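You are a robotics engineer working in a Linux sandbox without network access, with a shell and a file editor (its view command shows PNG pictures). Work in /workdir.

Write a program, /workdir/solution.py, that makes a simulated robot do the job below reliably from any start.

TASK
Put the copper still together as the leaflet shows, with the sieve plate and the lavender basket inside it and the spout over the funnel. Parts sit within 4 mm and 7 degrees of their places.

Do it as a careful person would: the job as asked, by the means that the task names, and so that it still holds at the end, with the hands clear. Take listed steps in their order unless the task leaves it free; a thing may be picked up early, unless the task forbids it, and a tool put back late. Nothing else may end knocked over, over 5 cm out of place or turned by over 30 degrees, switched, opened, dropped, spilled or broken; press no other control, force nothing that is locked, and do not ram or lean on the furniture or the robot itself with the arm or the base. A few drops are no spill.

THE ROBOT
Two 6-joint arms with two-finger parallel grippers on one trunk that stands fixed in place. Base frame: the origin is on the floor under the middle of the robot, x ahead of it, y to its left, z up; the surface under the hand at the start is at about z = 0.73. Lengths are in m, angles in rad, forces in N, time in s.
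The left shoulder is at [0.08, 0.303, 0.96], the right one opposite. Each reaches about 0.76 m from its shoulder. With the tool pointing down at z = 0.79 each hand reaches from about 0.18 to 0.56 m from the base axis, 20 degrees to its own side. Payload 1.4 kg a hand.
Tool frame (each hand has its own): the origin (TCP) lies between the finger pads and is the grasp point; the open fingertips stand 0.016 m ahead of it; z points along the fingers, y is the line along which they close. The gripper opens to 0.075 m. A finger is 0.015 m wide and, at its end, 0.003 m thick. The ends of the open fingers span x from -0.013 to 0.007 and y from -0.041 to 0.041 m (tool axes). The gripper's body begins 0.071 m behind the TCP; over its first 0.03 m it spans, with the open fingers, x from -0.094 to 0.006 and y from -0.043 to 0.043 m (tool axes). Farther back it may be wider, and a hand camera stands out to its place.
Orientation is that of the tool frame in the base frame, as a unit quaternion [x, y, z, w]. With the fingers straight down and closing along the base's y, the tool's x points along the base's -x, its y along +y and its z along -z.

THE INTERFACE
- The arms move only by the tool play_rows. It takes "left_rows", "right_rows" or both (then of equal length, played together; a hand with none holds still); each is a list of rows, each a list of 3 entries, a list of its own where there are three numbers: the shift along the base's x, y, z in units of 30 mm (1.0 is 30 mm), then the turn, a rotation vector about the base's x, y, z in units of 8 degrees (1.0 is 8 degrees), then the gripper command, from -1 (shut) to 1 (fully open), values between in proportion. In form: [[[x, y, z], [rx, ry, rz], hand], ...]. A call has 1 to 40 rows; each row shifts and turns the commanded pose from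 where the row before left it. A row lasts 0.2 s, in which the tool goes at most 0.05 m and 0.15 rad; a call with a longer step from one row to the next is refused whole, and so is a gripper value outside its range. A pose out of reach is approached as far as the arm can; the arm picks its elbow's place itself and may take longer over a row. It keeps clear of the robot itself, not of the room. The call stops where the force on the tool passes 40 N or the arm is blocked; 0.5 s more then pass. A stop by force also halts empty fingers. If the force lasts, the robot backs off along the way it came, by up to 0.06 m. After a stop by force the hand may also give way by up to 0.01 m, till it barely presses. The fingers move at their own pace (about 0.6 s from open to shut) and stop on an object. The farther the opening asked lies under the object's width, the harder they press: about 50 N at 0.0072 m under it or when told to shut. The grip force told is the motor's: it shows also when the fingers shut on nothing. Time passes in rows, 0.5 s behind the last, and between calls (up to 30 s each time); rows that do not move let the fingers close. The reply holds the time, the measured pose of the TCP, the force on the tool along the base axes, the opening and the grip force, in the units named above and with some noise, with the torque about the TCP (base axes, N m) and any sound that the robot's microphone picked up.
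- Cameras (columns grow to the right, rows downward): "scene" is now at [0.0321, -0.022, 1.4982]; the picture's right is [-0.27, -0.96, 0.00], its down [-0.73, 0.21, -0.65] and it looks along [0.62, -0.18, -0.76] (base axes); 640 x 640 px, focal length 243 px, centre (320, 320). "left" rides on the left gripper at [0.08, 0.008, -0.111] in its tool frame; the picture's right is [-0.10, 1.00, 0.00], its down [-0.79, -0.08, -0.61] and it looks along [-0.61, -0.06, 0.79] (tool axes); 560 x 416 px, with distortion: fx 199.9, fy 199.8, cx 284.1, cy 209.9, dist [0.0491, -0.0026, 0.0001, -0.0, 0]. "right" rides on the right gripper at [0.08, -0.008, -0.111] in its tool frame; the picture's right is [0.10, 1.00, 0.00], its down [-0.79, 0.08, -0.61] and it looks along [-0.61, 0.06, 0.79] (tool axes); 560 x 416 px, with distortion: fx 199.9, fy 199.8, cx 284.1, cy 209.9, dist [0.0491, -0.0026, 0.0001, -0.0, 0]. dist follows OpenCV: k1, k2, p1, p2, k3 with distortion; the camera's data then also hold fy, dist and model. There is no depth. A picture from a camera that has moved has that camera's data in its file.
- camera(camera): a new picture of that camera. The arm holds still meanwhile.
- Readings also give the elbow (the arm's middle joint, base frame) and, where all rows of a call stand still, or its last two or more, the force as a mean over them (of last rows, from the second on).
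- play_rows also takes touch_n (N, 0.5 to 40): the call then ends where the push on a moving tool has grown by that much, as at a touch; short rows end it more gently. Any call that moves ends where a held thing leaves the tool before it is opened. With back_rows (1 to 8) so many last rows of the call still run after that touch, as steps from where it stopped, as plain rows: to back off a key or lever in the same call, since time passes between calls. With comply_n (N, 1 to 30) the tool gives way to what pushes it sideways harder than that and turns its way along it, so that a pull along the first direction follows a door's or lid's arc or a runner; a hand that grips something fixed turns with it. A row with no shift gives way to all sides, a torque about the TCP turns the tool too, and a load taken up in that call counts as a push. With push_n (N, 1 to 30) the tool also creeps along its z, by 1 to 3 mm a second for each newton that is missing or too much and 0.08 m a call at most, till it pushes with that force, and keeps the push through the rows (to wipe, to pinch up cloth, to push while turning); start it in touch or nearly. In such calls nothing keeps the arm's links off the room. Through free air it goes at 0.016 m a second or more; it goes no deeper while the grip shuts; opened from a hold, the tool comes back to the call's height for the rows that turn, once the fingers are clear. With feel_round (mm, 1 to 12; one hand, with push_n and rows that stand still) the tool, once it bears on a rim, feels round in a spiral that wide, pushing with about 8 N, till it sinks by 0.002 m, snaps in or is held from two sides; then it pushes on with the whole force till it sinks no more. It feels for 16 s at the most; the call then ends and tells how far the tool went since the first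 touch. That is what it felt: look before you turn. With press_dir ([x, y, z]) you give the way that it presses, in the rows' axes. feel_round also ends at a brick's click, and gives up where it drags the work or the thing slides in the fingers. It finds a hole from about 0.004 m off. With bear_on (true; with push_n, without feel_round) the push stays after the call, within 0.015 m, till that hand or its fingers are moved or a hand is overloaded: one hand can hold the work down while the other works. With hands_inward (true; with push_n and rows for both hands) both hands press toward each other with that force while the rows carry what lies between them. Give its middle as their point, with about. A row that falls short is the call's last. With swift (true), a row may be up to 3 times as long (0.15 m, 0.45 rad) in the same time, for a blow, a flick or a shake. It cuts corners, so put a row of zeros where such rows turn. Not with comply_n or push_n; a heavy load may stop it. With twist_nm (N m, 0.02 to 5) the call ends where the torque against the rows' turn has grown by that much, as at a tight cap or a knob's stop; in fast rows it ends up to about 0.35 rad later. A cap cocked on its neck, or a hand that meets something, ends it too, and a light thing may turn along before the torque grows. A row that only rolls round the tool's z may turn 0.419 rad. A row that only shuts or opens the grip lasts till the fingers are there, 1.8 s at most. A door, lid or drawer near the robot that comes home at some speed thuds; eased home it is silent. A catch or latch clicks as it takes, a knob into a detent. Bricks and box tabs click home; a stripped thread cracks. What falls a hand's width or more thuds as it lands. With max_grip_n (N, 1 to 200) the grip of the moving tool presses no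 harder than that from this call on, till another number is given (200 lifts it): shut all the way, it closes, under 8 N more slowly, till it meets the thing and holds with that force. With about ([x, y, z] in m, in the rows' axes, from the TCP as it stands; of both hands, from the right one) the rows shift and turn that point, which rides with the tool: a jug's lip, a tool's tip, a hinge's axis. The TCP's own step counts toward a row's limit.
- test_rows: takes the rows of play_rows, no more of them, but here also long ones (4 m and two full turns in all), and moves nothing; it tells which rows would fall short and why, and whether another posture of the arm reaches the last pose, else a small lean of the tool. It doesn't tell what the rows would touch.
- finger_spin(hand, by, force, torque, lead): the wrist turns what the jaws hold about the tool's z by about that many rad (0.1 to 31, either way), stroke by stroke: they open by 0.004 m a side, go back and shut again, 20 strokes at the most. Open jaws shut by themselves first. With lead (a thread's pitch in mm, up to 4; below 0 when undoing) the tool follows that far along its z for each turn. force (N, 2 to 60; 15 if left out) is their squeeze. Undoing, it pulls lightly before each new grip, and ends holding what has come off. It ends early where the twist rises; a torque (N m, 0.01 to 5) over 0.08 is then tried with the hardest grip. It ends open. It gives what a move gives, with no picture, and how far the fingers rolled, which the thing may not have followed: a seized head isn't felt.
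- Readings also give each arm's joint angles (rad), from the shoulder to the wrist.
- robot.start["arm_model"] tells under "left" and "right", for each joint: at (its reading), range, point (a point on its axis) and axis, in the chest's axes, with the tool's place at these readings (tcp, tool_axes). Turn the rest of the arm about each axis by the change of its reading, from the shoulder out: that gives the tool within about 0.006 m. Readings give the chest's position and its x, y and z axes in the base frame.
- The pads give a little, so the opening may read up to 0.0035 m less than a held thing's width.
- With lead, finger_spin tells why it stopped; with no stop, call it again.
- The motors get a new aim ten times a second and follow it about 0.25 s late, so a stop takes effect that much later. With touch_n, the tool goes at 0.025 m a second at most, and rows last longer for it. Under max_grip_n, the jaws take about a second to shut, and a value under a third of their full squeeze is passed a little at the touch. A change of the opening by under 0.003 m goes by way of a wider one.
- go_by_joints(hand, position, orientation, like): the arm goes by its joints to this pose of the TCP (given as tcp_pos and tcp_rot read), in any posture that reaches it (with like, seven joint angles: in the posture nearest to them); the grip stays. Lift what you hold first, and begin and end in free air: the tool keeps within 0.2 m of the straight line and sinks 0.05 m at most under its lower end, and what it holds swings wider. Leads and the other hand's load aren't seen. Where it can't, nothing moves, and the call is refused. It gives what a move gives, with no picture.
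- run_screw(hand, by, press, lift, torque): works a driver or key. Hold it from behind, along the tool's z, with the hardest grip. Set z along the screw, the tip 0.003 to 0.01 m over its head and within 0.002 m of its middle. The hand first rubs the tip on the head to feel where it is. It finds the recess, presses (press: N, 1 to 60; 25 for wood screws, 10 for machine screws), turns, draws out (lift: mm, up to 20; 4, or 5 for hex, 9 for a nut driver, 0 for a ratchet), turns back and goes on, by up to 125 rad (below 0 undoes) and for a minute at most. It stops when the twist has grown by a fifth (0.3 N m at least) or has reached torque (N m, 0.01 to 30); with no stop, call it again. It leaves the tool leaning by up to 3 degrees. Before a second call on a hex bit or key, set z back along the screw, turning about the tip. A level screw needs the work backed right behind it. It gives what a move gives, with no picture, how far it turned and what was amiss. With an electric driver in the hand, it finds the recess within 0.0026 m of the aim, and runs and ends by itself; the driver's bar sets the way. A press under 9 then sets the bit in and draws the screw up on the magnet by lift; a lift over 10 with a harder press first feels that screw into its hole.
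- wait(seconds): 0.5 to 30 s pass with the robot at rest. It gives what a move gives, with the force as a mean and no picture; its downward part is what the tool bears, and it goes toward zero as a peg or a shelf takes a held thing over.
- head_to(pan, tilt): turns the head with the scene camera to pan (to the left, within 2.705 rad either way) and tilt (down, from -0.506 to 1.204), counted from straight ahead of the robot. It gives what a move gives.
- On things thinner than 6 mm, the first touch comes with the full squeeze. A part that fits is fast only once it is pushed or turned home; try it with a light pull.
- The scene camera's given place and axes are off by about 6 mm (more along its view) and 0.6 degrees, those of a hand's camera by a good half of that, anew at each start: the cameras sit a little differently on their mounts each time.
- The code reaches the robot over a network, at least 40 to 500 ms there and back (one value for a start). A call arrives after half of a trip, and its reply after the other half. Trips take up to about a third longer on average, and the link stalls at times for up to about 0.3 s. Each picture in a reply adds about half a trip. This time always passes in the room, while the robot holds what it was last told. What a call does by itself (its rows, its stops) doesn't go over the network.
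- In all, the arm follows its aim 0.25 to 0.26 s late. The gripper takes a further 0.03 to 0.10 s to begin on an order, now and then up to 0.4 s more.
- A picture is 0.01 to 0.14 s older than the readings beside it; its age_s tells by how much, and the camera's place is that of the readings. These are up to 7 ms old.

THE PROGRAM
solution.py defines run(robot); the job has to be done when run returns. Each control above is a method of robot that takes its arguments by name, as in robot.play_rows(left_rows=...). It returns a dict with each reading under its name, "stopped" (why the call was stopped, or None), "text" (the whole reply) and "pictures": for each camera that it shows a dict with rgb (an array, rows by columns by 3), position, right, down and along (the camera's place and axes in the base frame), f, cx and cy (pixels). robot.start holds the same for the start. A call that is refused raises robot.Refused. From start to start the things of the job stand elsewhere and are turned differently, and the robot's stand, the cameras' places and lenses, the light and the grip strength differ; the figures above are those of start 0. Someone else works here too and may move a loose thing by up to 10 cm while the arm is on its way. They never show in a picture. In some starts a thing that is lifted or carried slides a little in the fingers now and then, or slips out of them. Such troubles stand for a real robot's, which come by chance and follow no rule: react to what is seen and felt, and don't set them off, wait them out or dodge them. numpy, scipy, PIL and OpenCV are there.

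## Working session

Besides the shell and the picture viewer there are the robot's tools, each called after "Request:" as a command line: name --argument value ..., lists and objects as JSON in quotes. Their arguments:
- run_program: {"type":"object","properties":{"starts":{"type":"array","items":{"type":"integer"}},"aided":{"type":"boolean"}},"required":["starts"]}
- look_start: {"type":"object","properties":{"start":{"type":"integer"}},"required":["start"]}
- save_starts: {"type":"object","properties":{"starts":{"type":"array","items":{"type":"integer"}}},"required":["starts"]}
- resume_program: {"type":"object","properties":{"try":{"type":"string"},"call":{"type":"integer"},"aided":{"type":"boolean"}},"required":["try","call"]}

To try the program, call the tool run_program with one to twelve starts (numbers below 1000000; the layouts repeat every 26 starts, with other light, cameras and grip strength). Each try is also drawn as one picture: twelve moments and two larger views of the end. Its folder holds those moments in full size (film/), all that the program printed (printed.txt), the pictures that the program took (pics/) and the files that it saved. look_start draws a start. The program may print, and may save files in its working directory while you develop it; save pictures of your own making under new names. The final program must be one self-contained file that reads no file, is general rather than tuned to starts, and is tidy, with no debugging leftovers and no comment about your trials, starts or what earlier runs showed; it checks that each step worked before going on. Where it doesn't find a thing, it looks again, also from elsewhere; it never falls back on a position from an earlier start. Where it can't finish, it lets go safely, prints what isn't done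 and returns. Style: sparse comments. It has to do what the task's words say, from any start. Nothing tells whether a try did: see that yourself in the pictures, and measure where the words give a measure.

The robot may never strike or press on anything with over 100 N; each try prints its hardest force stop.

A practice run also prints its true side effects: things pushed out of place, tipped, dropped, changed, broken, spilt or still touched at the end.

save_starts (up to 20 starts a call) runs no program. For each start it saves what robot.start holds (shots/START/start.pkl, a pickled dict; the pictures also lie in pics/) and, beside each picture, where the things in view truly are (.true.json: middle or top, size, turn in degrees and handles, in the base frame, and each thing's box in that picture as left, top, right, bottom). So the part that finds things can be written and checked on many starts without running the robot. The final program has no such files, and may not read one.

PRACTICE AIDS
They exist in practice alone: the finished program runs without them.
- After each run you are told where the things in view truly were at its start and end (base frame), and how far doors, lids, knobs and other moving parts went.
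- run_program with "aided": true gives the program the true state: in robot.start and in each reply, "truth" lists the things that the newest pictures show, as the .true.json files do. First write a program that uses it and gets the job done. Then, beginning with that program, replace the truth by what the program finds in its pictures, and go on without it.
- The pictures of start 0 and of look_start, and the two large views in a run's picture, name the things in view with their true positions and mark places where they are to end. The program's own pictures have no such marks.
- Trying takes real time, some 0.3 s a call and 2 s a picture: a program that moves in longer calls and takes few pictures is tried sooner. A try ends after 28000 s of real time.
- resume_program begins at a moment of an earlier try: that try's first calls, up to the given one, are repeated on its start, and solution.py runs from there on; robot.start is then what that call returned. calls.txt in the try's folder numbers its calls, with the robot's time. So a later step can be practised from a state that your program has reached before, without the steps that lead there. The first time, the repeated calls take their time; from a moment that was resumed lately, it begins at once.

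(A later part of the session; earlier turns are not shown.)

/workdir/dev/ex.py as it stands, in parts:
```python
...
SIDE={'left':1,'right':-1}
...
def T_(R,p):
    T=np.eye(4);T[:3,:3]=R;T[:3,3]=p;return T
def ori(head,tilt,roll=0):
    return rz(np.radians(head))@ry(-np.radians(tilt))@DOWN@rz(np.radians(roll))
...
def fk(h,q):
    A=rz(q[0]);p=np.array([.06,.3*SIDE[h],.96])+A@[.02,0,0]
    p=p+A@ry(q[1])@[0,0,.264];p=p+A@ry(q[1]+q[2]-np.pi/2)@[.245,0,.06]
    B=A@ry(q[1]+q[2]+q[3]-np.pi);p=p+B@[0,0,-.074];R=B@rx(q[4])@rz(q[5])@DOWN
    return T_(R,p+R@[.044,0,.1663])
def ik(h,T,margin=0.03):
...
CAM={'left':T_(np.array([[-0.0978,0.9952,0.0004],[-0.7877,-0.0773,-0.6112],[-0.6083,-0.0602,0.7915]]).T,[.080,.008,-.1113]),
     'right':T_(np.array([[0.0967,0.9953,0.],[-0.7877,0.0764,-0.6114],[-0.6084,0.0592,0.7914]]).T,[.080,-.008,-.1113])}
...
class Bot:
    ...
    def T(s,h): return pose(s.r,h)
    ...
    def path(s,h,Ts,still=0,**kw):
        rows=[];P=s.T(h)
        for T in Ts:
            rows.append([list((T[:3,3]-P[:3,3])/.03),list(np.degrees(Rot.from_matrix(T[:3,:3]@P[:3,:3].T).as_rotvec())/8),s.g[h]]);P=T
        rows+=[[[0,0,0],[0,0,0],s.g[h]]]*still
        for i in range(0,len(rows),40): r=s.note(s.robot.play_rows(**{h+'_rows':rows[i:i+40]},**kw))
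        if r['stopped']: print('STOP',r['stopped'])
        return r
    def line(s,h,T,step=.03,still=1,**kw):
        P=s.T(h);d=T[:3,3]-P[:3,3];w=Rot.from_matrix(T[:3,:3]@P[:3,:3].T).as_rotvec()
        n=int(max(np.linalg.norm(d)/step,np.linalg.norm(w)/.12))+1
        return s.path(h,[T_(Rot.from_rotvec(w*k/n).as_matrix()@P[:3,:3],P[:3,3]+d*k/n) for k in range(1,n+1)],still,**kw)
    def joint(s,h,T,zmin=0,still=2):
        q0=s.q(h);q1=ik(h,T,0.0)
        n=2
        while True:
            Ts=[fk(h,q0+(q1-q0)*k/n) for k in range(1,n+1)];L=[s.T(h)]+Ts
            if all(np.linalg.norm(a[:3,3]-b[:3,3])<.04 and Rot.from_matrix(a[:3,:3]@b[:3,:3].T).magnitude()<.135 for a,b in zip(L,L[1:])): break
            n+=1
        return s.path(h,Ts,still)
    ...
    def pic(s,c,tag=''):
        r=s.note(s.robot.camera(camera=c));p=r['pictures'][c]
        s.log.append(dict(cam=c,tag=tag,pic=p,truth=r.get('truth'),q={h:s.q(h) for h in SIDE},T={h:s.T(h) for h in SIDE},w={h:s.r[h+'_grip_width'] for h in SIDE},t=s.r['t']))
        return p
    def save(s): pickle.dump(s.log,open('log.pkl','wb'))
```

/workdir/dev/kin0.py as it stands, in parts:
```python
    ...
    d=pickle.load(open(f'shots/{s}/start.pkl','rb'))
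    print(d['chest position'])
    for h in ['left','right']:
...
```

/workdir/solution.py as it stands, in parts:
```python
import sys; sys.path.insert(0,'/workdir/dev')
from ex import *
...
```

View /tmp/a.png

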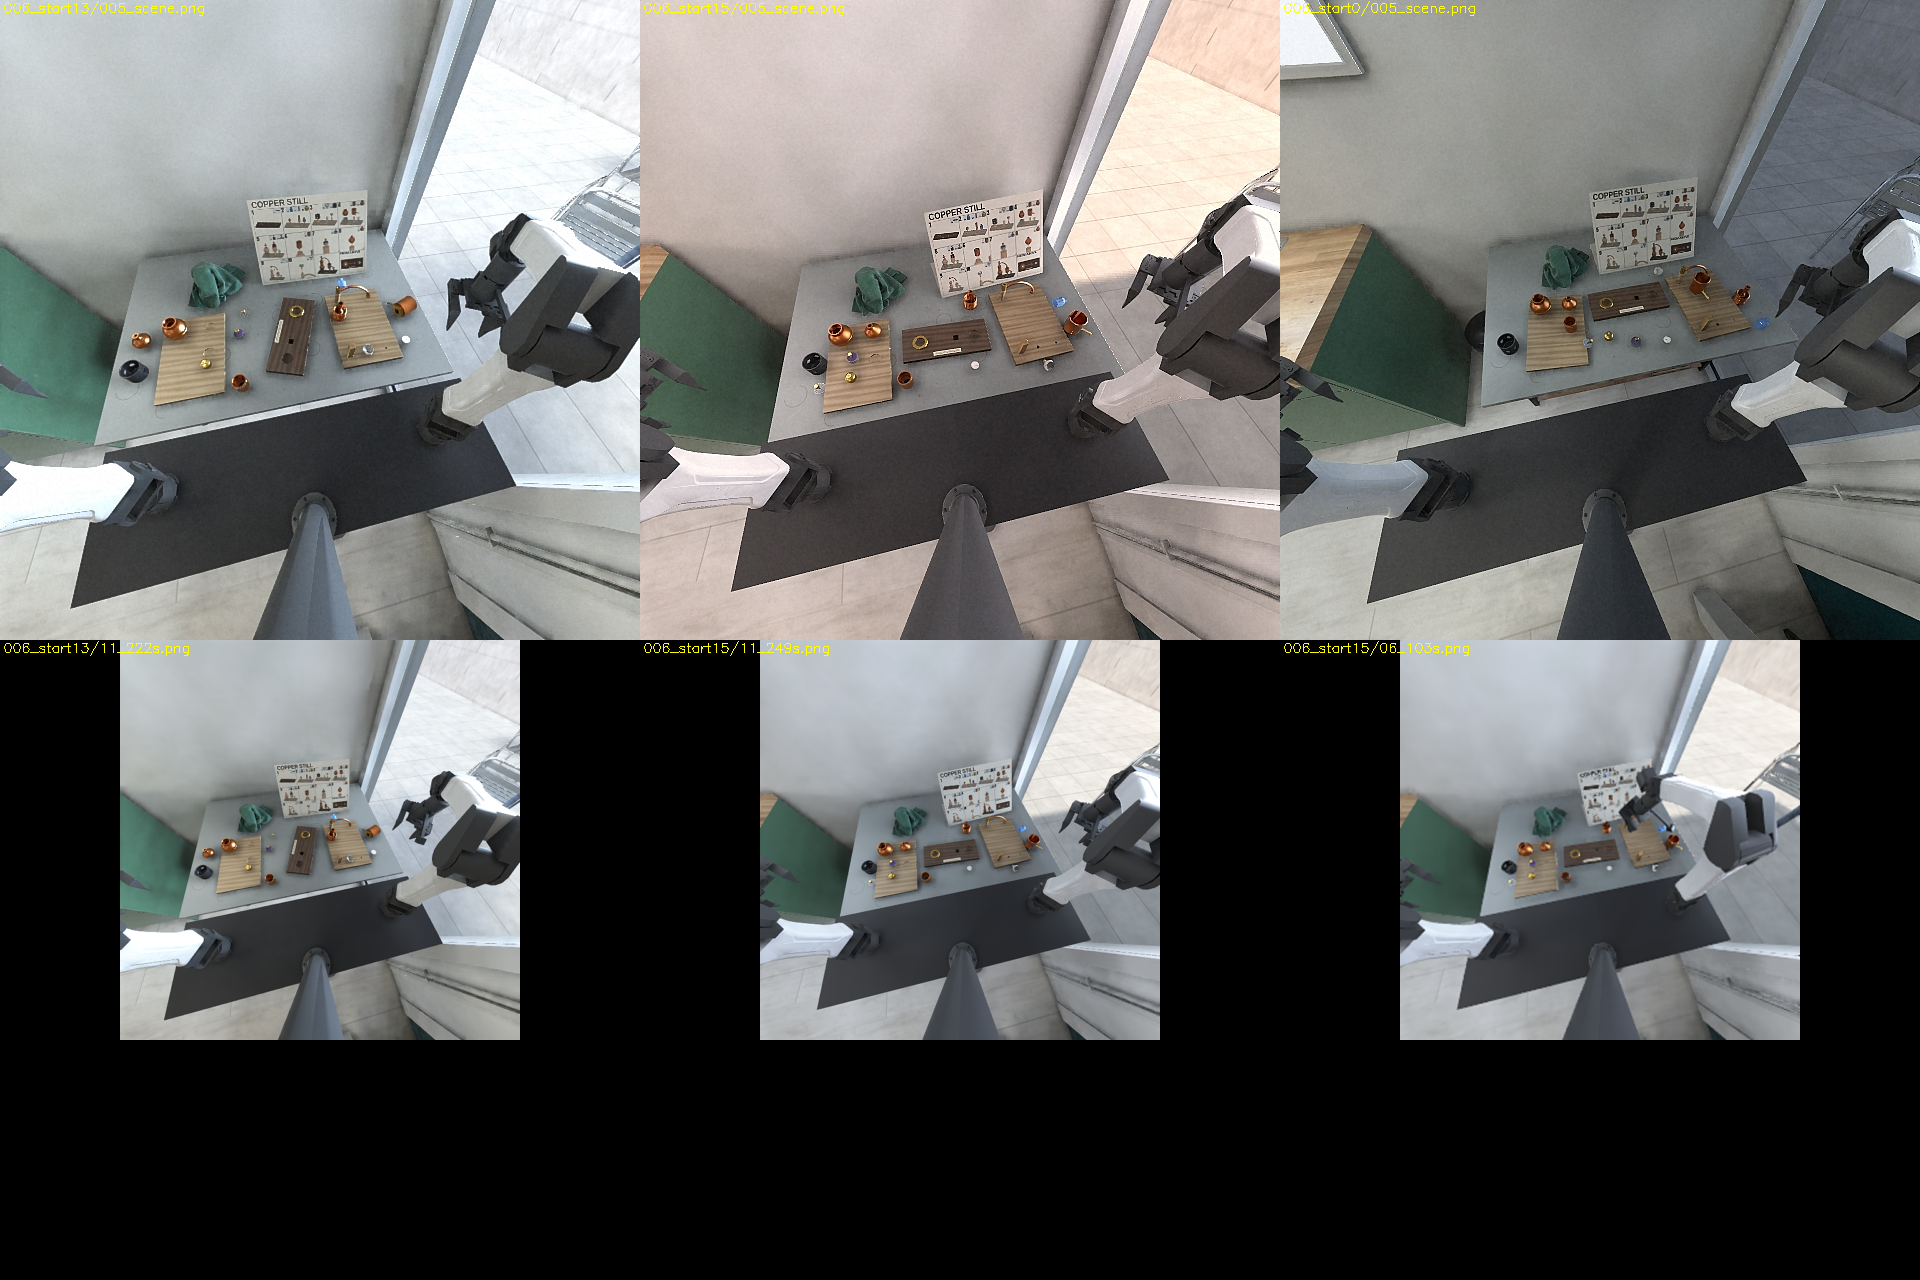

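```bash
cd /workdir; cat > dev/sfm.py <<'E'
import sys,pickle,numpy as np,cv2
sys.path.insert(0,'/workdir/dev')
from ex import *
from scipy.optimize import least_squares
from scipy.sparse import lil_matrix,coo_matrix
def camT(p):
    return T_(Rot.from_matrix(np.array([p['right'],p['down'],p['along']]).T).as_matrix(),p['position'])
def KD(p): return np.array([[p['f'],0,p['cx']],[0,p.get('fy',p['f']),p['cy']],[0,0,1]]),np.array(p.get('dist',np.zeros(5)),float)
def tracks(L):
    sift=cv2.SIFT_create(contrastThreshold=.012,enable_precise_upscale=True);F=[]
    masks={}
    for c in ['left','right']:
        S=np.array([e['pic']['rgb'].mean(2) for e in L if e['cam']==c])
        if len(S):
            m=(np.percentile(S,75,axis=0)<85)|(np.arange(416)[:,None]>300)&(abs(np.arange(560)-270)<130)
            m[:165]=0;masks[c]=255-255*cv2.dilate(m.astype(np.uint8),np.ones((13,13)))
    for e in L:
        p=e['pic'];g=cv2.cvtColor(p['rgb'],cv2.COLOR_RGB2GRAY)
        hsv=cv2.cvtColor(p['rgb'],cv2.COLOR_RGB2HSV);m=masks[e['cam']].copy()
        m[cv2.dilate(((hsv[...,1]>150)&(hsv[...,2]>60)).astype(np.uint8),np.ones((7,7)))>0]=0
        k,d=sift.detectAndCompute(g,m);K,D=KD(p)
        u=cv2.undistortPoints(np.array([x.pt for x in k])[:,None],K,D)[:,0]
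        d=np.sqrt(d/d.sum(1,keepdims=True));F.append((u,d))
    par={}
    def find(a):
        while par.setdefault(a,a)!=a: par[a]=par[par[a]];a=par[a]
        return a
    for i in range(len(L)):
        for j in range(i):
            (u,d),(v,e)=F[i],F[j];S=d@e.T;b=S.argmax(1);s=np.sort(S,1)[:,-2:]
            ok=(np.sqrt(np.maximum(2-2*s[:,1],0))<.75*np.sqrt(2-2*s[:,0]))&(S.argmax(0)[b]==np.arange(len(u)))
            a=np.nonzero(ok)[0];b=b[ok]
            if len(a)<20: continue
            E,m=cv2.findEssentialMat(u[a],v[b],np.eye(3),cv2.USAC_MAGSAC,.999,1/200)
            if m is None or m.sum()<18: continue
            for x,y in zip(a[m[:,0]>0],b[m[:,0]>0]): par[find((i,x))]=find((j,y))
    G={}
    for a in list(par): G.setdefault(find(a),[]).append(a)
    out=[]
    for g in G.values():
        c=np.bincount([i for i,x in g]);g=[(i,x) for i,x in g if c[i]==1]
        if len(g)>=4: out.append([(i,*F[i][0][x]) for i,x in g])
    return out
def tri(Ts,ci,pi,uv,n):
    d=np.einsum('nij,nj->ni',Ts[ci,:3,:3],np.c_[uv,np.ones(len(uv))]);d/=np.linalg.norm(d,axis=1)[:,None]
    P=np.eye(3)-d[:,:,None]*d[:,None];A=np.zeros((n,3,3));b=np.zeros((n,3))
    np.add.at(A,pi,P);np.add.at(b,pi,np.einsum('nij,nj->ni',P,Ts[ci,:3,3]))
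    return np.linalg.solve(A+1e-9*np.eye(3),b[...,None])[...,0]
def skew(v):
    S=np.zeros(v.shape[:-1]+(3,3));S[...,0,1]=-v[...,2];S[...,0,2]=v[...,1];S[...,1,2]=-v[...,0];return S-np.swapaxes(S,-1,-2)
def ba(T0,tr,sp=.01,sr=.07):
    ci=np.array([o[0] for t in tr for o in t]);pi=np.array([k for k,t in enumerate(tr) for o in t]);uv=np.array([o[1:] for t in tr for o in t])
    Ts=T0.copy();X=tri(Ts,ci,pi,uv,len(tr));nc=len(Ts);n=len(tr)
    for it,c in enumerate([30]*4+[10]*4+[3]*5+[1]*6+[.5]*10):
        if it in (4,8): X=tri(Ts,ci,pi,uv,n)
        R=Ts[ci,:3,:3];D=X[pi]-Ts[ci,:3,3];Y=np.einsum('nji,nj->ni',R,D);z=np.maximum(Y[:,2],.03)
        r=(Y[:,:2]/z[:,None]-uv)*200;e=np.linalg.norm(r,axis=1);w=(Y[:,2]>.03)/(1+(e/c)**2)/max(c,.3)**2
        Jp=np.zeros((len(r),2,3));Jp[:,0,0]=Jp[:,1,1]=1/z;Jp[:,:,2]=-Y[:,:2]/z[:,None]**2;Jp=200*Jp@R.transpose(0,2,1)
        Jc=np.concatenate([-Jp,Jp@skew(D)],2)
        U=np.zeros((nc,6,6));V=np.zeros((n,3,3));gc=np.zeros((nc,6));gp=np.zeros((n,3));W=np.zeros((nc,n,6,3))
        np.add.at(U,ci,w[:,None,None]*Jc.transpose(0,2,1)@Jc);np.add.at(V,pi,w[:,None,None]*Jp.transpose(0,2,1)@Jp)
        np.add.at(gc,ci,np.einsum('n,nij,ni->nj',w,Jc,r));np.add.at(gp,pi,np.einsum('n,nij,ni->nj',w,Jp,r))
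        W[ci,pi]=w[:,None,None]*Jc.transpose(0,2,1)@Jp
        dev=np.c_[Ts[:,:3,3]-T0[:,:3,3],Rot.from_matrix(Ts[:,:3,:3]@T0[:,:3,:3].transpose(0,2,1)).as_rotvec()];pw=1/np.array([sp]*3+[sr]*3)**2
        U0=U.copy();U+=np.diag(pw);gc+=dev*pw;Vi=np.linalg.inv(V+100*np.eye(3))
        WV=(W@Vi).transpose(0,2,1,3).reshape(nc*6,-1);Wf=W.transpose(0,2,1,3).reshape(nc*6,-1)
        from scipy.linalg import block_diag
        S=block_diag(*U)-WV@Wf.T;dc=-np.linalg.solve(S,gc.ravel()-WV@gp.ravel())
        X+=-np.einsum('nij,nj->ni',Vi,gp+(Wf.T@dc).reshape(n,3));dc=dc.reshape(nc,6)
        Ts[:,:3,3]+=dc[:,:3];Ts[:,:3,:3]=Rot.from_rotvec(dc[:,3:]).as_matrix()@Ts[:,:3,:3]
    cnt=np.bincount(ci[e<1],minlength=nc)
    print('median err',np.median(e),'inl',(e<1).mean(),'cnt',cnt)
    return Ts,X,cnt,(ci,pi,uv,e),U0
if __name__=='__main__':
    d=sys.argv[1];L=[e for e in pickle.load(open(d+'/log.pkl','rb')) if e['cam']!='scene']
    tr=tracks(L);print(len(tr))
    T0=np.array([camT(e['pic']) for e in L]);Ts,X,cnt,ob,U=ba(T0,tr)
    pickle.dump((Ts,X,cnt,ob,U),open(d+'/sfm.pkl','wb'))
    for e,a,b,c in list(zip(L,T0,Ts,cnt))[::3]:
        h=e['cam'];A=a@np.linalg.inv(CAM[h]);B=b@np.linalg.inv(CAM[h]);E=np.linalg.inv(A)@B
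        print(h,c,e['q'][h].round(2),((B-A)[:3,3]*1000).round(1),np.degrees(Rot.from_matrix(E[:3,:3]).as_rotvec()).round(1))
E
time python3 dev/sfm.py runs/006_start0; python3 dev/sfm.py runs/006_start15
```

```text
1947
median err 0.4265324736760419 inl 0.6952764976958525 cnt [184 293 268 221 151 202 214 240 149 214 180 158 113 121 283 185 236 179 154  52 109  74  60 153 169 142 189 183  97 153 141  10  69 257 154 147 124 235 117 165 106 271
 279  64 144 179 203 131 175 126 138 203 162 166 222 173  36 205 202 148 281 242 158 162 165 129 224 176 118 122  99  68  38  24  88  57  40 110  98  38  28  60 127  84
  98  79 102 122 177  85]
right 184 [-0.61  0.5   1.26  1.04  0.18 -0.41] [-3.7 -0.6 -1. ] [ 1.4 -1.5 -2.6]
right 221 [ 0.23  0.58  1.08  1.12 -0.12 -0.9 ] [1.8 1.9 0. ] [ 0.4 -1.6 -2.3]
right 214 [ 0.17  0.26  1.6   0.94 -0.22 -1.08] [1.2 2.5 2.7] [ 0.1 -1.5 -2.2]
right 214 [-0.26  0.02  1.82  0.86 -0.11 -0.32] [1.4 2.7 2.6] [ 0.9 -1.5 -2.5]
right 113 [-0.42  0.55  1.22  1.12 -0.01  0.62] [-1.6  6.9 -0.7] [ 1.9 -0.3 -2.3]
right 185 [ 0.01  0.72  0.8   1.32 -0.07  0.05] [-0.1  5.3 -2.7] [ 1.4 -1.4 -2.2]
right 154 [0.51 0.62 0.94 1.42 0.11 0.15] [4.8 6.7 1.1] [ 1.4 -0.9 -2.3]
right 74 [0.44 0.37 1.62 0.88 0.1  1.05] [-1.3  6.8  3.3] [ 1.6  0.  -2.4]
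right 169 [0.49 0.06 1.92 0.52 0.01 0.65] [-0.7  6.4  6.7] [ 1.6 -0.4 -2.3]
right 183 [-0.38  0.04  1.88  0.76  0.35  1.05] [-2.4  7.6  4.3] [ 1.7  0.6 -2.9]
right 141 [ 0.04 -0.45  2.23  0.83  0.41  1.35] [-1.1  5.8  6.1] [ 1.6  0.8 -2.8]
right 257 [-0.55  0.87  0.65  1.    0.34  0.08] [-3.4  4.3 -1.2] [ 1.7 -0.6 -2.9]
right 124 [ 0.55  0.07  2.14  0.24  0.31 -0.21] [2.4 3.8 7.3] [ 1.3 -1.6 -2.5]
right 165 [-0.21 -0.34  2.55  0.37  0.12 -0.84] [ 0.6 -2.5  5.5] [ 0.3 -1.7 -2.9]
right 279 [ 0.06  0.44  1.67  0.44 -0.37 -1.04] [-3.7  1.1  4.2] [ 0.6 -1.7 -1.9]
left 179 [-0.19  0.1   1.92  0.49 -0.2   0.26] [ 1.9 -2.  -6.7] [-2.8  1.7 -0.3]
left 175 [-0.68  0.34  1.77  0.43 -0.16  0.4 ] [ 3.3  3.3 -6.8] [-3.1  1.1 -0.2]
left 203 [-0.34  0.65  1.14  0.7   0.09  0.46] [-2.9 -5.1 -7.5] [-2.8  1.3  0.4]
left 222 [-0.3   0.88  0.72  1.1  -0.27  0.49] [-0.5 -2.6 -8.9] [-3.5  1.1 -0.4]
left 205 [-0.74  0.24  1.59  0.75  0.23  0.8 ] [ 3.1  2.  -4.5] [-2.8 -0.1  0.6]
left 281 [-0.76  0.25  1.83  0.53  0.16  1.28] [ 2.5  2.3 -3.9] [-2.6 -1.3  0.4]
left 162 [-0.81  0.37  1.71  0.48  0.2   0.61] [ 0.6  2.5 -4.4] [-2.8  0.4  0.6]
left 224 [-1.09  0.73  1.07  0.58  0.16 -0.05] [ 2.   4.4 -7.7] [-1.9  2.3  0.4]
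left 122 [-0.78  0.57  1.29  1.04 -0.1  -0.75] [ 5.8  3.5 -1.8] [-0.4  3.1  0.1]
left 38 [-0.22  0.69  0.8   1.13 -0.06 -0.42] [ 0.9 -5.6 -8.4] [-1.1  2.9 -0. ]
left 57 [-1.09  0.81  1.06  0.64 -0.04 -0.93] [ 1.8  4.4 -6. ] [0.7 2.9 0.2]
left 98 [-0.47  0.28  2.    0.18 -0.38 -1.11] [ 1.4 -0.  -6.8] [ 0.9  2.9 -0.6]
left 60 [-0.58  0.24  2.05  0.13 -0.22 -0.57] [ 2.4  2.9 -5.8] [-0.7  2.9 -0.4]
left 98 [-0.66  0.22  1.42  1.19 -0.07 -0.3 ] [ 7.   2.1 -3.1] [-1.8  2.6  0.1]
left 122 [-0.92  0.83  0.93  1.03  0.27  0.72] [ 1.3  3.5 -2.6] [-3.   0.   0.9]
2019
median err 0.4534012150581159 inl 0.6907399965554853 cnt [168 132 205 186 164 157 165 184 230 136 210  94 219  99 178 103 157 182  68  49 133 150 176  76  92  83  48  63  44  90  77  43  64  68  74  56  64 157 248 177 109  40
  65 202 152 136 195 119 165 163 209 184 205 266  66  59 284 157 306 118 234 198 139 170 159 145 120  81  68 150 116  81 143  49  53 142  72  73  21  85 143 106 132  77
 175 205 166 155 171 134]
right 168 [-0.34 -0.    1.88  0.64  0.34  0.08] [-3.1  2.6  1.4] [-0.2 -0.4 -0.6]
right 186 [ 0.12  0.13  1.61  1.13  0.03 -0.45] [-1.1 -1.4 -1.8] [-0.3 -0.2 -0.9]
right 165 [-0.1   0.53  1.08  1.41 -0.05 -0.1 ] [-2.5  2.3 -1.5] [-0.8 -0.1 -1. ]
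right 136 [ 0.47  0.2   1.7   1.21 -0.02 -0.28] [ 1.6  0.4 -4.5] [ 0.2 -0.3 -1.1]
right 219 [ 0.44  0.29  1.64  0.82 -0.33 -0.74] [-0.9 -3.8  0.1] [ 0.1  0.  -1.4]
right 103 [ 0.32  0.18  1.74  1.34 -0.01 -0.95] [ 0.5 -2.4 -2.9] [-0.5 -0.2 -0.9]
right 68 [ 0.68  0.75  1.08  0.86  0.39 -0.33] [ 4.  -5.7 -4.2] [ 0.9 -0.2 -1.4]
right 150 [ 0.64  0.9   0.83  1.21 -0.13  0.26] [ 1.1 -0.4 -1.6] [ 0.5  0.5 -1.3]
right 92 [0.78 0.49 1.38 1.13 0.09 1.04] [-1.2  1.8 -3.3] [ 0.3  1.2 -1. ]
right 63 [0.78 0.22 1.76 1.16 0.01 0.88] [-1.9  5.1 -3.9] [ 0.5  1.  -1.1]
right 77 [ 0.65 -0.13  2.15  0.96  0.07  1.27] [-3.5  6.2 -3.2] [ 0.4  1.1 -1.3]
right 68 [0.92 0.31 1.61 0.56 0.03 0.66] [ 0.  -0.7 -3.4] [ 0.4  1.2 -2. ]
right 64 [ 0.69 -0.21  2.35  0.66 -0.01  0.72] [ 1.7  2.9 -1.2] [ 0.4  0.7 -1.3]
right 177 [ 0.04 -0.33  2.1   1.    0.03  1.05] [-1.6  9.4 -4.8] [ 0.5 -0.4 -1.1]
right 65 [ 0.99  0.87  1.    0.83 -0.24 -0.25] [ 7.1 -5.6 -3.5] [ 1.2  0.7 -1.7]
left 136 [ 0.08  0.13  1.71  1.39 -0.05 -0.24] [ 2.8 -6.7  3.6] [ 1.8 -0.4 -0.7]
left 165 [-0.38  0.57  1.28  1.13 -0.11  0.21] [-3.5 -1.8  5.7] [ 0.9  1.  -0.3]
left 184 [-0.81  0.33  1.57  0.98  0.23  0.55] [-2.1  3.8  0.9] [ 0.2  1.4 -0.2]
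left 66 [ 0.03 -0.26  2.32  0.58  0.02  0.82] [ -1.6 -10.6   1. ] [ 1.   1.9 -0.6]
left 157 [-0.73 -0.11  2.28  0.41  0.51  1.52] [-2.6 -2.6 -1.7] [-0.8  1.2  0.3]
left 234 [-0.52 -0.08  1.89  0.84 -0.16 -0.01] [-2.6  2.5 -0. ] [ 0.9  0.8 -0.5]
left 170 [-0.12 -0.21  1.97  0.9  -0.04 -0.62] [-2.2 -5.9 -0.3] [ 1.7 -0.6 -0.4]
left 120 [-0.14 -0.05  1.95  0.9  -0.22 -1.09] [-0.3 -2.7  2. ] [ 1.1 -1.2 -0.8]
left 150 [-0.6   0.26  1.56  0.95 -0.2  -0.8 ] [-0.8  3.8  1.2] [ 1.2  0.1 -0.5]
left 143 [-0.54  0.3   1.43  1.22 -0.08 -1.14] [-1.3  0.   2.2] [ 1.1 -0.6 -0.2]
left 142 [-0.9   0.28  1.54  1.   -0.02 -0.95] [ 0.5  5.6 -1.2] [ 1.3  0.3 -0.1]
left 21 [-1.04  0.61  1.4   1.26  0.07 -1.15] [ 2.1  1.4 -0.7] [ 0.3  1.3 -1.2]
left 106 [-0.01 -0.24  2.54  0.19 -0.41 -1.16] [ 1.7 -4.6  0.3] [ 1.2 -1.5 -0.6]
left 175 [-0.24 -0.74  2.39  0.86 -0.27 -1.36] [ 0.2 -2.  -2.9] [ 0.7 -1.5 -0.3]
left 155 [-0.26  0.02  2.26  0.23 -0.16  0.19] [-2.  -1.5  1.3] [ 1.2  0.9 -0.5]
real	0m55.127s
user	1m39.958s
sys	0m2.467s
```

```bash
cd /workdir; python3 dev/sfm.py runs/006_start13 | head -3; cat > dev/errfit.py <<'E'
import sys,pickle,numpy as np
sys.path.insert(0,'/workdir/dev')
from sfm import *
def ex6(x): return T_(Rot.from_rotvec(x[3:]).as_matrix(),x[:3])
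def feats(q):
    # gravity torque shapes
    a=q[1];b=q[1]+q[2]-np.pi/2;c=q[1]+q[2]+q[3]-np.pi
    t4=-np.sin(c)*np.cos(q[4]);t3=np.cos(b)*.245*1.6+np.sin(b)*.06*1.6+.13*t4;t2=t3+np.sin(a)*.264*3
    return t2,t3,.13*t4,.06*np.sin(q[4])*np.cos(c)
def model(h,q,x,mode):
    f=feats(q);dq=x[:6].copy()
    dq[1]+=x[12]*f[0];dq[2]+=x[13]*f[1];dq[3]+=x[14]*f[2];dq[4]+=x[15]*f[3]
    dq+=x[16:22]*(q-[0,.3,1.5,.9,0,0])
    T=fk(h,q+dq);B=T_(np.eye(3),[.06,.3*SIDE[h],.96])
    return B@ex6(x[22:28])@np.linalg.inv(B)@T@CAM[h]@ex6(x[6:12])
for d in sys.argv[1:]:
    L=[e for e in pickle.load(open(d+'/log.pkl','rb')) if e['cam']!='scene'];Ts,X,cnt,ob,U=pickle.load(open(d+'/sfm.pkl','rb'))
    idx=[i for i in range(len(L)) if cnt[i]>90]
    Q={}
    for h in SIDE:
        I=[i for i in range(len(L)) if L[i]['cam']==h]
        M=np.array([np.linalg.inv(fk(h,L[i]['q'][h]))@camT(L[i]['pic']) for i in I]);C=T_(Rot.from_matrix(M[:,:3,:3]).mean().as_matrix(),M[:,:3,3].mean(0))
        for i in I:
            q=ik(h,camT(L[i]['pic'])@np.linalg.inv(C),-.1);Q[i]=q if q is not None else L[i]['q'][h]
    for mode,use in [('off+cam',range(12)),('+flex',range(16)),('+scale',range(22)),('+flex+base',list(range(16))+list(range(22,28))),('all',range(28))]:
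        use=list(use);n=len(use)
        def unpack(v):
            x={}
            for k,h in enumerate(SIDE): x[h]=np.zeros(28);x[h][use]=v[7+k*n:7+k*n+n]
            return x
        def res(v):
            x=unpack(v);G=ex6(v[:6]);r=[]
            for i in idx:
                h=L[i]['cam'];A=model(h,Q[i],x[h],mode);B=Ts[i].copy();B[:3,3]=(B[:3,3]-[.4,0,.9])*(1+v[6]);B=G@B;B[:3,3]+=[.4,0,.9]
                r.append(np.r_[(A-B)[:3,3]*1000,np.degrees(Rot.from_matrix(A[:3,:3]@B[:3,:3].T).as_rotvec())*5])
            return np.r_[np.ravel(r),v*10]
        s=least_squares(res,np.zeros(7+2*n),loss='soft_l1');r=s.fun[:6*len(idx)].reshape(-1,6)
        print(d,mode,'rms mm',r[:,:3].std(0).round(2),'deg',(r[:,3:].std(0)/5).round(3),'gauge',s.x[:7].round(4))
        if mode in('+flex','all'):
            for h,x in unpack(s.x).items(): print('   ',h,'off',np.degrees(x[:6]).round(2),'cam',(x[6:9]*1e3).round(1),np.degrees(x[9:12]).round(2),'flex',x[12:16].round(3),x[16:22].round(3),x[22:].round(3))
E
time python3 dev/errfit.py runs/006_start0 runs/006_start15 runs/006_start13
```

```text
2195
median err 0.47601682842753623 inl 0.6807982343203973 cnt [279 256 101 257 201 141 199 182 111 173 270  88 129  87  72 128  69  85  70 135 114  47 115 101 106 253 220 142  66 186 245 210 174 132 217 202  97 176 206 193 189 165
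 221 188 273 230  98 125  55  74 108 145 239  79  10 170 118 170 211 152 179 197 106 120 133 159 207 154 349 239 195 212  82 168 136 219 133  95 175 197 202 181 254 306
runs/006_start0 off+cam rms mm [0.89 0.97 1.04] deg [0.14  0.156 0.157] gauge [ 0.0009  0.008  -0.0056 -0.0027 -0.0076  0.0286  0.0191]
runs/006_start0 +flex rms mm [0.87 0.97 1.01] deg [0.1   0.124 0.157] gauge [ 0.0002  0.0078 -0.0054 -0.0022 -0.0063  0.028   0.0185]
    left off [0.15 0.64 0.04 0.47 2.71 0.54] cam [-0.3 -0.4 -3.2] [ 0.03  0.53 -0.28] flex [ 0.003  0.015  0.025 -0.125] [0. 0. 0. 0. 0. 0.] [0. 0. 0. 0. 0. 0.]
    right off [ 1.53  0.1   0.58 -1.97 -1.19  1.27] cam [ 0.4  2.3 -0.7] [-0.24  0.45 -1.25] flex [ 0.009 -0.015  0.053 -0.159] [0. 0. 0. 0. 0. 0.] [0. 0. 0. 0. 0. 0.]
runs/006_start0 +scale rms mm [0.75 0.94 1.  ] deg [0.099 0.121 0.156] gauge [ 0.0007  0.008  -0.0057 -0.0021 -0.006   0.0281  0.0202]
runs/006_start0 +flex+base rms mm [0.65 0.97 0.89] deg [0.082 0.119 0.153] gauge [ 0.0001  0.0008  0.0008 -0.0143 -0.0165  0.0089  0.0154]
runs/006_start0 all rms mm [0.64 0.96 0.88] deg [0.073 0.116 0.153] gauge [ 0.0001  0.0019  0.0016 -0.011  -0.0182  0.0136  0.0133]
    left off [-0.26 -0.65  1.01  1.03  2.73  0.42] cam [ 0.2  1.9 -4.3] [-0.06  0.41 -0.22] flex [ 0.032 -0.026  0.073 -0.006] [-0.001 -0.018 -0.001  0.002 -0.012  0.001] [ 0.005 -0.004 -0.006 -0.014 -0.017 -0.005]
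    right off [ 0.28 -0.49  1.09 -1.99 -1.21  1.35] cam [ 0.2  2.5 -0.5] [-0.26  0.53 -1.29] flex [ 0.02  -0.026  0.032 -0.012] [-0.003 -0.011 -0.004 -0.004 -0.009 -0.   ] [-0.005  0.002  0.005 -0.007 -0.011  0.005]
runs/006_start15 off+cam rms mm [0.49 0.57 0.78] deg [0.102 0.162 0.145] gauge [-0.0039  0.0046 -0.0028  0.0012  0.0292  0.0182  0.0161]
runs/006_start15 +flex rms mm [0.52 0.52 0.63] deg [0.075 0.082 0.142] gauge [-0.005   0.0046 -0.003   0.0009  0.0299  0.0181  0.0151]
    left off [ 0.94  0.16 -0.53  1.87 -1.9   0.33] cam [ 0.2  1.1 -7.4] [-0.04  0.32 -0.17] flex [ 0.008  0.012  0.076 -0.141] [0. 0. 0. 0. 0. 0.] [0. 0. 0. 0. 0. 0.]
    right off [ 0.37 -0.21  0.5   0.76  0.5   0.87] cam [-3.7  2.8  3.4] [ 0.13  0.6  -0.61] flex [ 0.01  -0.013  0.089 -0.139] [0. 0. 0. 0. 0. 0.] [0. 0. 0. 0. 0. 0.]
runs/006_start15 +scale rms mm [0.5  0.51 0.61] deg [0.07  0.08  0.144] gauge [-0.0052  0.0048 -0.003   0.0008  0.0308  0.0187  0.0138]
runs/006_start15 +flex+base rms mm [0.48 0.53 0.62] deg [0.063 0.081 0.14 ] gauge [-0.0026 -0.0003  0.      0.0006  0.019   0.0029  0.0166]
runs/006_start15 all rms mm [0.48 0.52 0.6 ] deg [0.059 0.078 0.141] gauge [-0.0028 -0.0004  0.0003  0.0006  0.0195  0.0023  0.0146]
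    left off [-0.02 -0.17 -0.28  1.98 -1.85  0.34] cam [ 0.1  1.6 -7.7] [-0.06  0.33 -0.18] flex [ 0.013 -0.001  0.073 -0.015] [-0.001 -0.006 -0.002 -0.002 -0.008 -0.   ] [ 0.006  0.    -0.001 -0.001 -0.009 -0.   ]
    right off [-0.24  0.32  0.21  0.68  0.49  0.87] cam [-3.6  2.5  3.9] [ 0.09  0.59 -0.6 ] flex [0.003 0.007 0.047 0.004] [-0.002  0.003 -0.003 -0.004 -0.015  0.   ] [-0.003  0.     0.001  0.001 -0.014 -0.004]
runs/006_start13 off+cam rms mm [0.62 0.9  0.86] deg [0.126 0.149 0.123] gauge [-0.0067 -0.0074 -0.0068 -0.0163  0.0353 -0.0179  0.0338]
runs/006_start13 +flex rms mm [0.72 0.81 0.74] deg [0.091 0.094 0.116] gauge [-0.0077 -0.0075 -0.0067 -0.0165  0.0353 -0.0178  0.0334]
    left off [ 0.3  -0.44  0.31  1.12 -3.53 -1.36] cam [ 1.9 -2.8 -0.8] [ 0.05 -1.02  0.89] flex [ 0.009  0.006  0.048 -0.084] [0. 0. 0. 0. 0. 0.] [0. 0. 0. 0. 0. 0.]
    right off [-0.6  -0.39  1.43  2.31  0.08 -0.08] cam [-2.   0.  -4.7] [-0.3  -0.1   0.04] flex [ 0.009 -0.033  0.085 -0.158] [0. 0. 0. 0. 0. 0.] [0. 0. 0. 0. 0. 0.]
runs/006_start13 +scale rms mm [0.55 0.77 0.7 ] deg [0.083 0.092 0.114] gauge [-0.0083 -0.0078 -0.0062 -0.0165  0.0362 -0.0179  0.0303]
runs/006_start13 +flex+base rms mm [0.56 0.73 0.66] deg [0.082 0.092 0.118] gauge [-0.0045 -0.002  -0.0035 -0.0127  0.0271 -0.0045  0.0371]
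runs/006_start13 all rms mm [0.54 0.72 0.64] deg [0.079 0.086 0.112] gauge [-0.0045 -0.0021 -0.0026 -0.0134  0.0248 -0.0042  0.0352]
    left off [ 0.44 -0.5   0.14  1.23 -3.46 -1.28] cam [ 1.5 -2.7 -0.6] [ 0.04 -0.95  0.86] flex [ 0.018  0.007  0.038 -0.014] [-0.001 -0.006  0.001 -0.    -0.008  0.001] [-0.002  0.002  0.002  0.001 -0.014  0.008]
    right off [ 0.15 -0.06  1.32  2.1   0.01 -0.12] cam [-1.8  0.  -4.6] [-0.32 -0.12  0.07] flex [ 0.004 -0.019  0.058 -0.004] [-0.001 -0.002 -0.006 -0.004 -0.011 -0.001] [ 0.006 -0.     0.001  0.005 -0.012  0.003]
real	3m18.839s
user	3m36.361s
sys	0m0.279s
```

```bash
cd /workdir; cat > solution.py <<'E'
import sys; sys.path.insert(0,'/workdir/dev')
from ex import *
PTS=np.array([[x,y,z] for x,ys,z in [(0,.045,.018),(-.02,.06,-.03),(.01,.085,-.07),(-.095,.085,-.07),(-.095,.05,-.1),(.105,.03,-.095),(.105,.03,-.13),(.06,.03,-.095),(.08,.03,-.15),(.02,.03,-.16)] for y in (-ys,-ys/2,0,ys/2,ys)])
def clear(b,T):
    P=PTS@T[:3,:3].T+T[:3,3]
    if P[:,2].min()<.765: return False
    if np.any((P[:,0]<.2)&(P[:,2]<.9)): return False
    if P[:,1].min()<b.ymin or P[:,0].max()>b.xmax: return False
    for n,t in b.truth.items():
        if 'size' not in t or 'board' in n or 'base' in n or 'leaflet' in n: continue
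        if np.any((np.linalg.norm(P[:,:2]-t['centre'][:2],axis=1)<max(t['size'][:2] if not t['tilt'] else t['size'])/2+.03)&(P[:,2]<t['foot_top_z'][1]+.018)): return False
    return True
def run(robot):
    b=Bot(robot);rng=np.random.default_rng(1)
    park={h:fk(h,np.array([SIDE[h]*.1,-.3,2.05,1.2,0,0])) for h in SIDE}
    for h in SIDE: b.joint(h,park[h])
    robot.head_to(pan=-.2,tilt=1.0);b.pic('scene');b.pic('left');b.pic('right')
    sw=b.truth['square pillar']['centre'];b.ymin=sw[1]-.26;b.xmax=sw[0]+.33
    tilted=[n for n,t in b.truth.items() if t.get('tilt',0)>50]
    names=tilted or [n for n,t in b.truth.items() if 'size' in t and 'board' not in n and 'leaf' not in n]
    def up(h):
        T=b.T(h).copy()
        if T[2,3]<.92: T[2,3]=.93;b.line(h,T,still=0)
    for n in sorted(names,key=lambda n:b.truth[n]['centre'][1]):
        t=b.truth[n];c=np.array(t['centre']);h='left' if c[1]>0 else 'right';o='left' if h=='right' else 'right'
        if np.linalg.norm(b.T(o)[:3,3]-park[o][:3,3])>.03: up(o);b.joint(o,park[o])
        C=[]
        for k in range(3000):
            az=np.degrees(np.arctan2(c[1]-.3*SIDE[h],c[0]-.06))
            R=ori(az+rng.uniform(-100,100),rng.uniform(-15,75),rng.uniform(-20,20));dist=rng.uniform(.075,.2)+max(t['size'])*.5
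            d=CAM[h][:3,:3]@[rng.uniform(-.3,.3),rng.uniform(-.65,-.3),1];d/=np.linalg.norm(d)
            T=T_(R,c-R@(CAM[h][:3,3]+d*dist));U=T.copy();U[2,3]=max(.93,U[2,3])
            if ik(h,T,.08) is None or ik(h,U,.05) is None or not clear(b,T): continue
            C.append((R@d,dist,T,U))
        got=[]
        for k in range(7 if tilted else 5):
            if not C: break
            sc=[min([np.linalg.norm(v-g) for g in got]+[.7])-7*dist for v,dist,T,U in C]
            v,dist,T,U=C.pop(int(np.argmax(sc)));got.append(v)
            up(h);b.joint(h,U,still=0);b.line(h,T,still=2);b.pic(h,n)
    for h in SIDE: up(h);b.joint(h,park[h])
    b.save()
E
```

```text
(no output)
```

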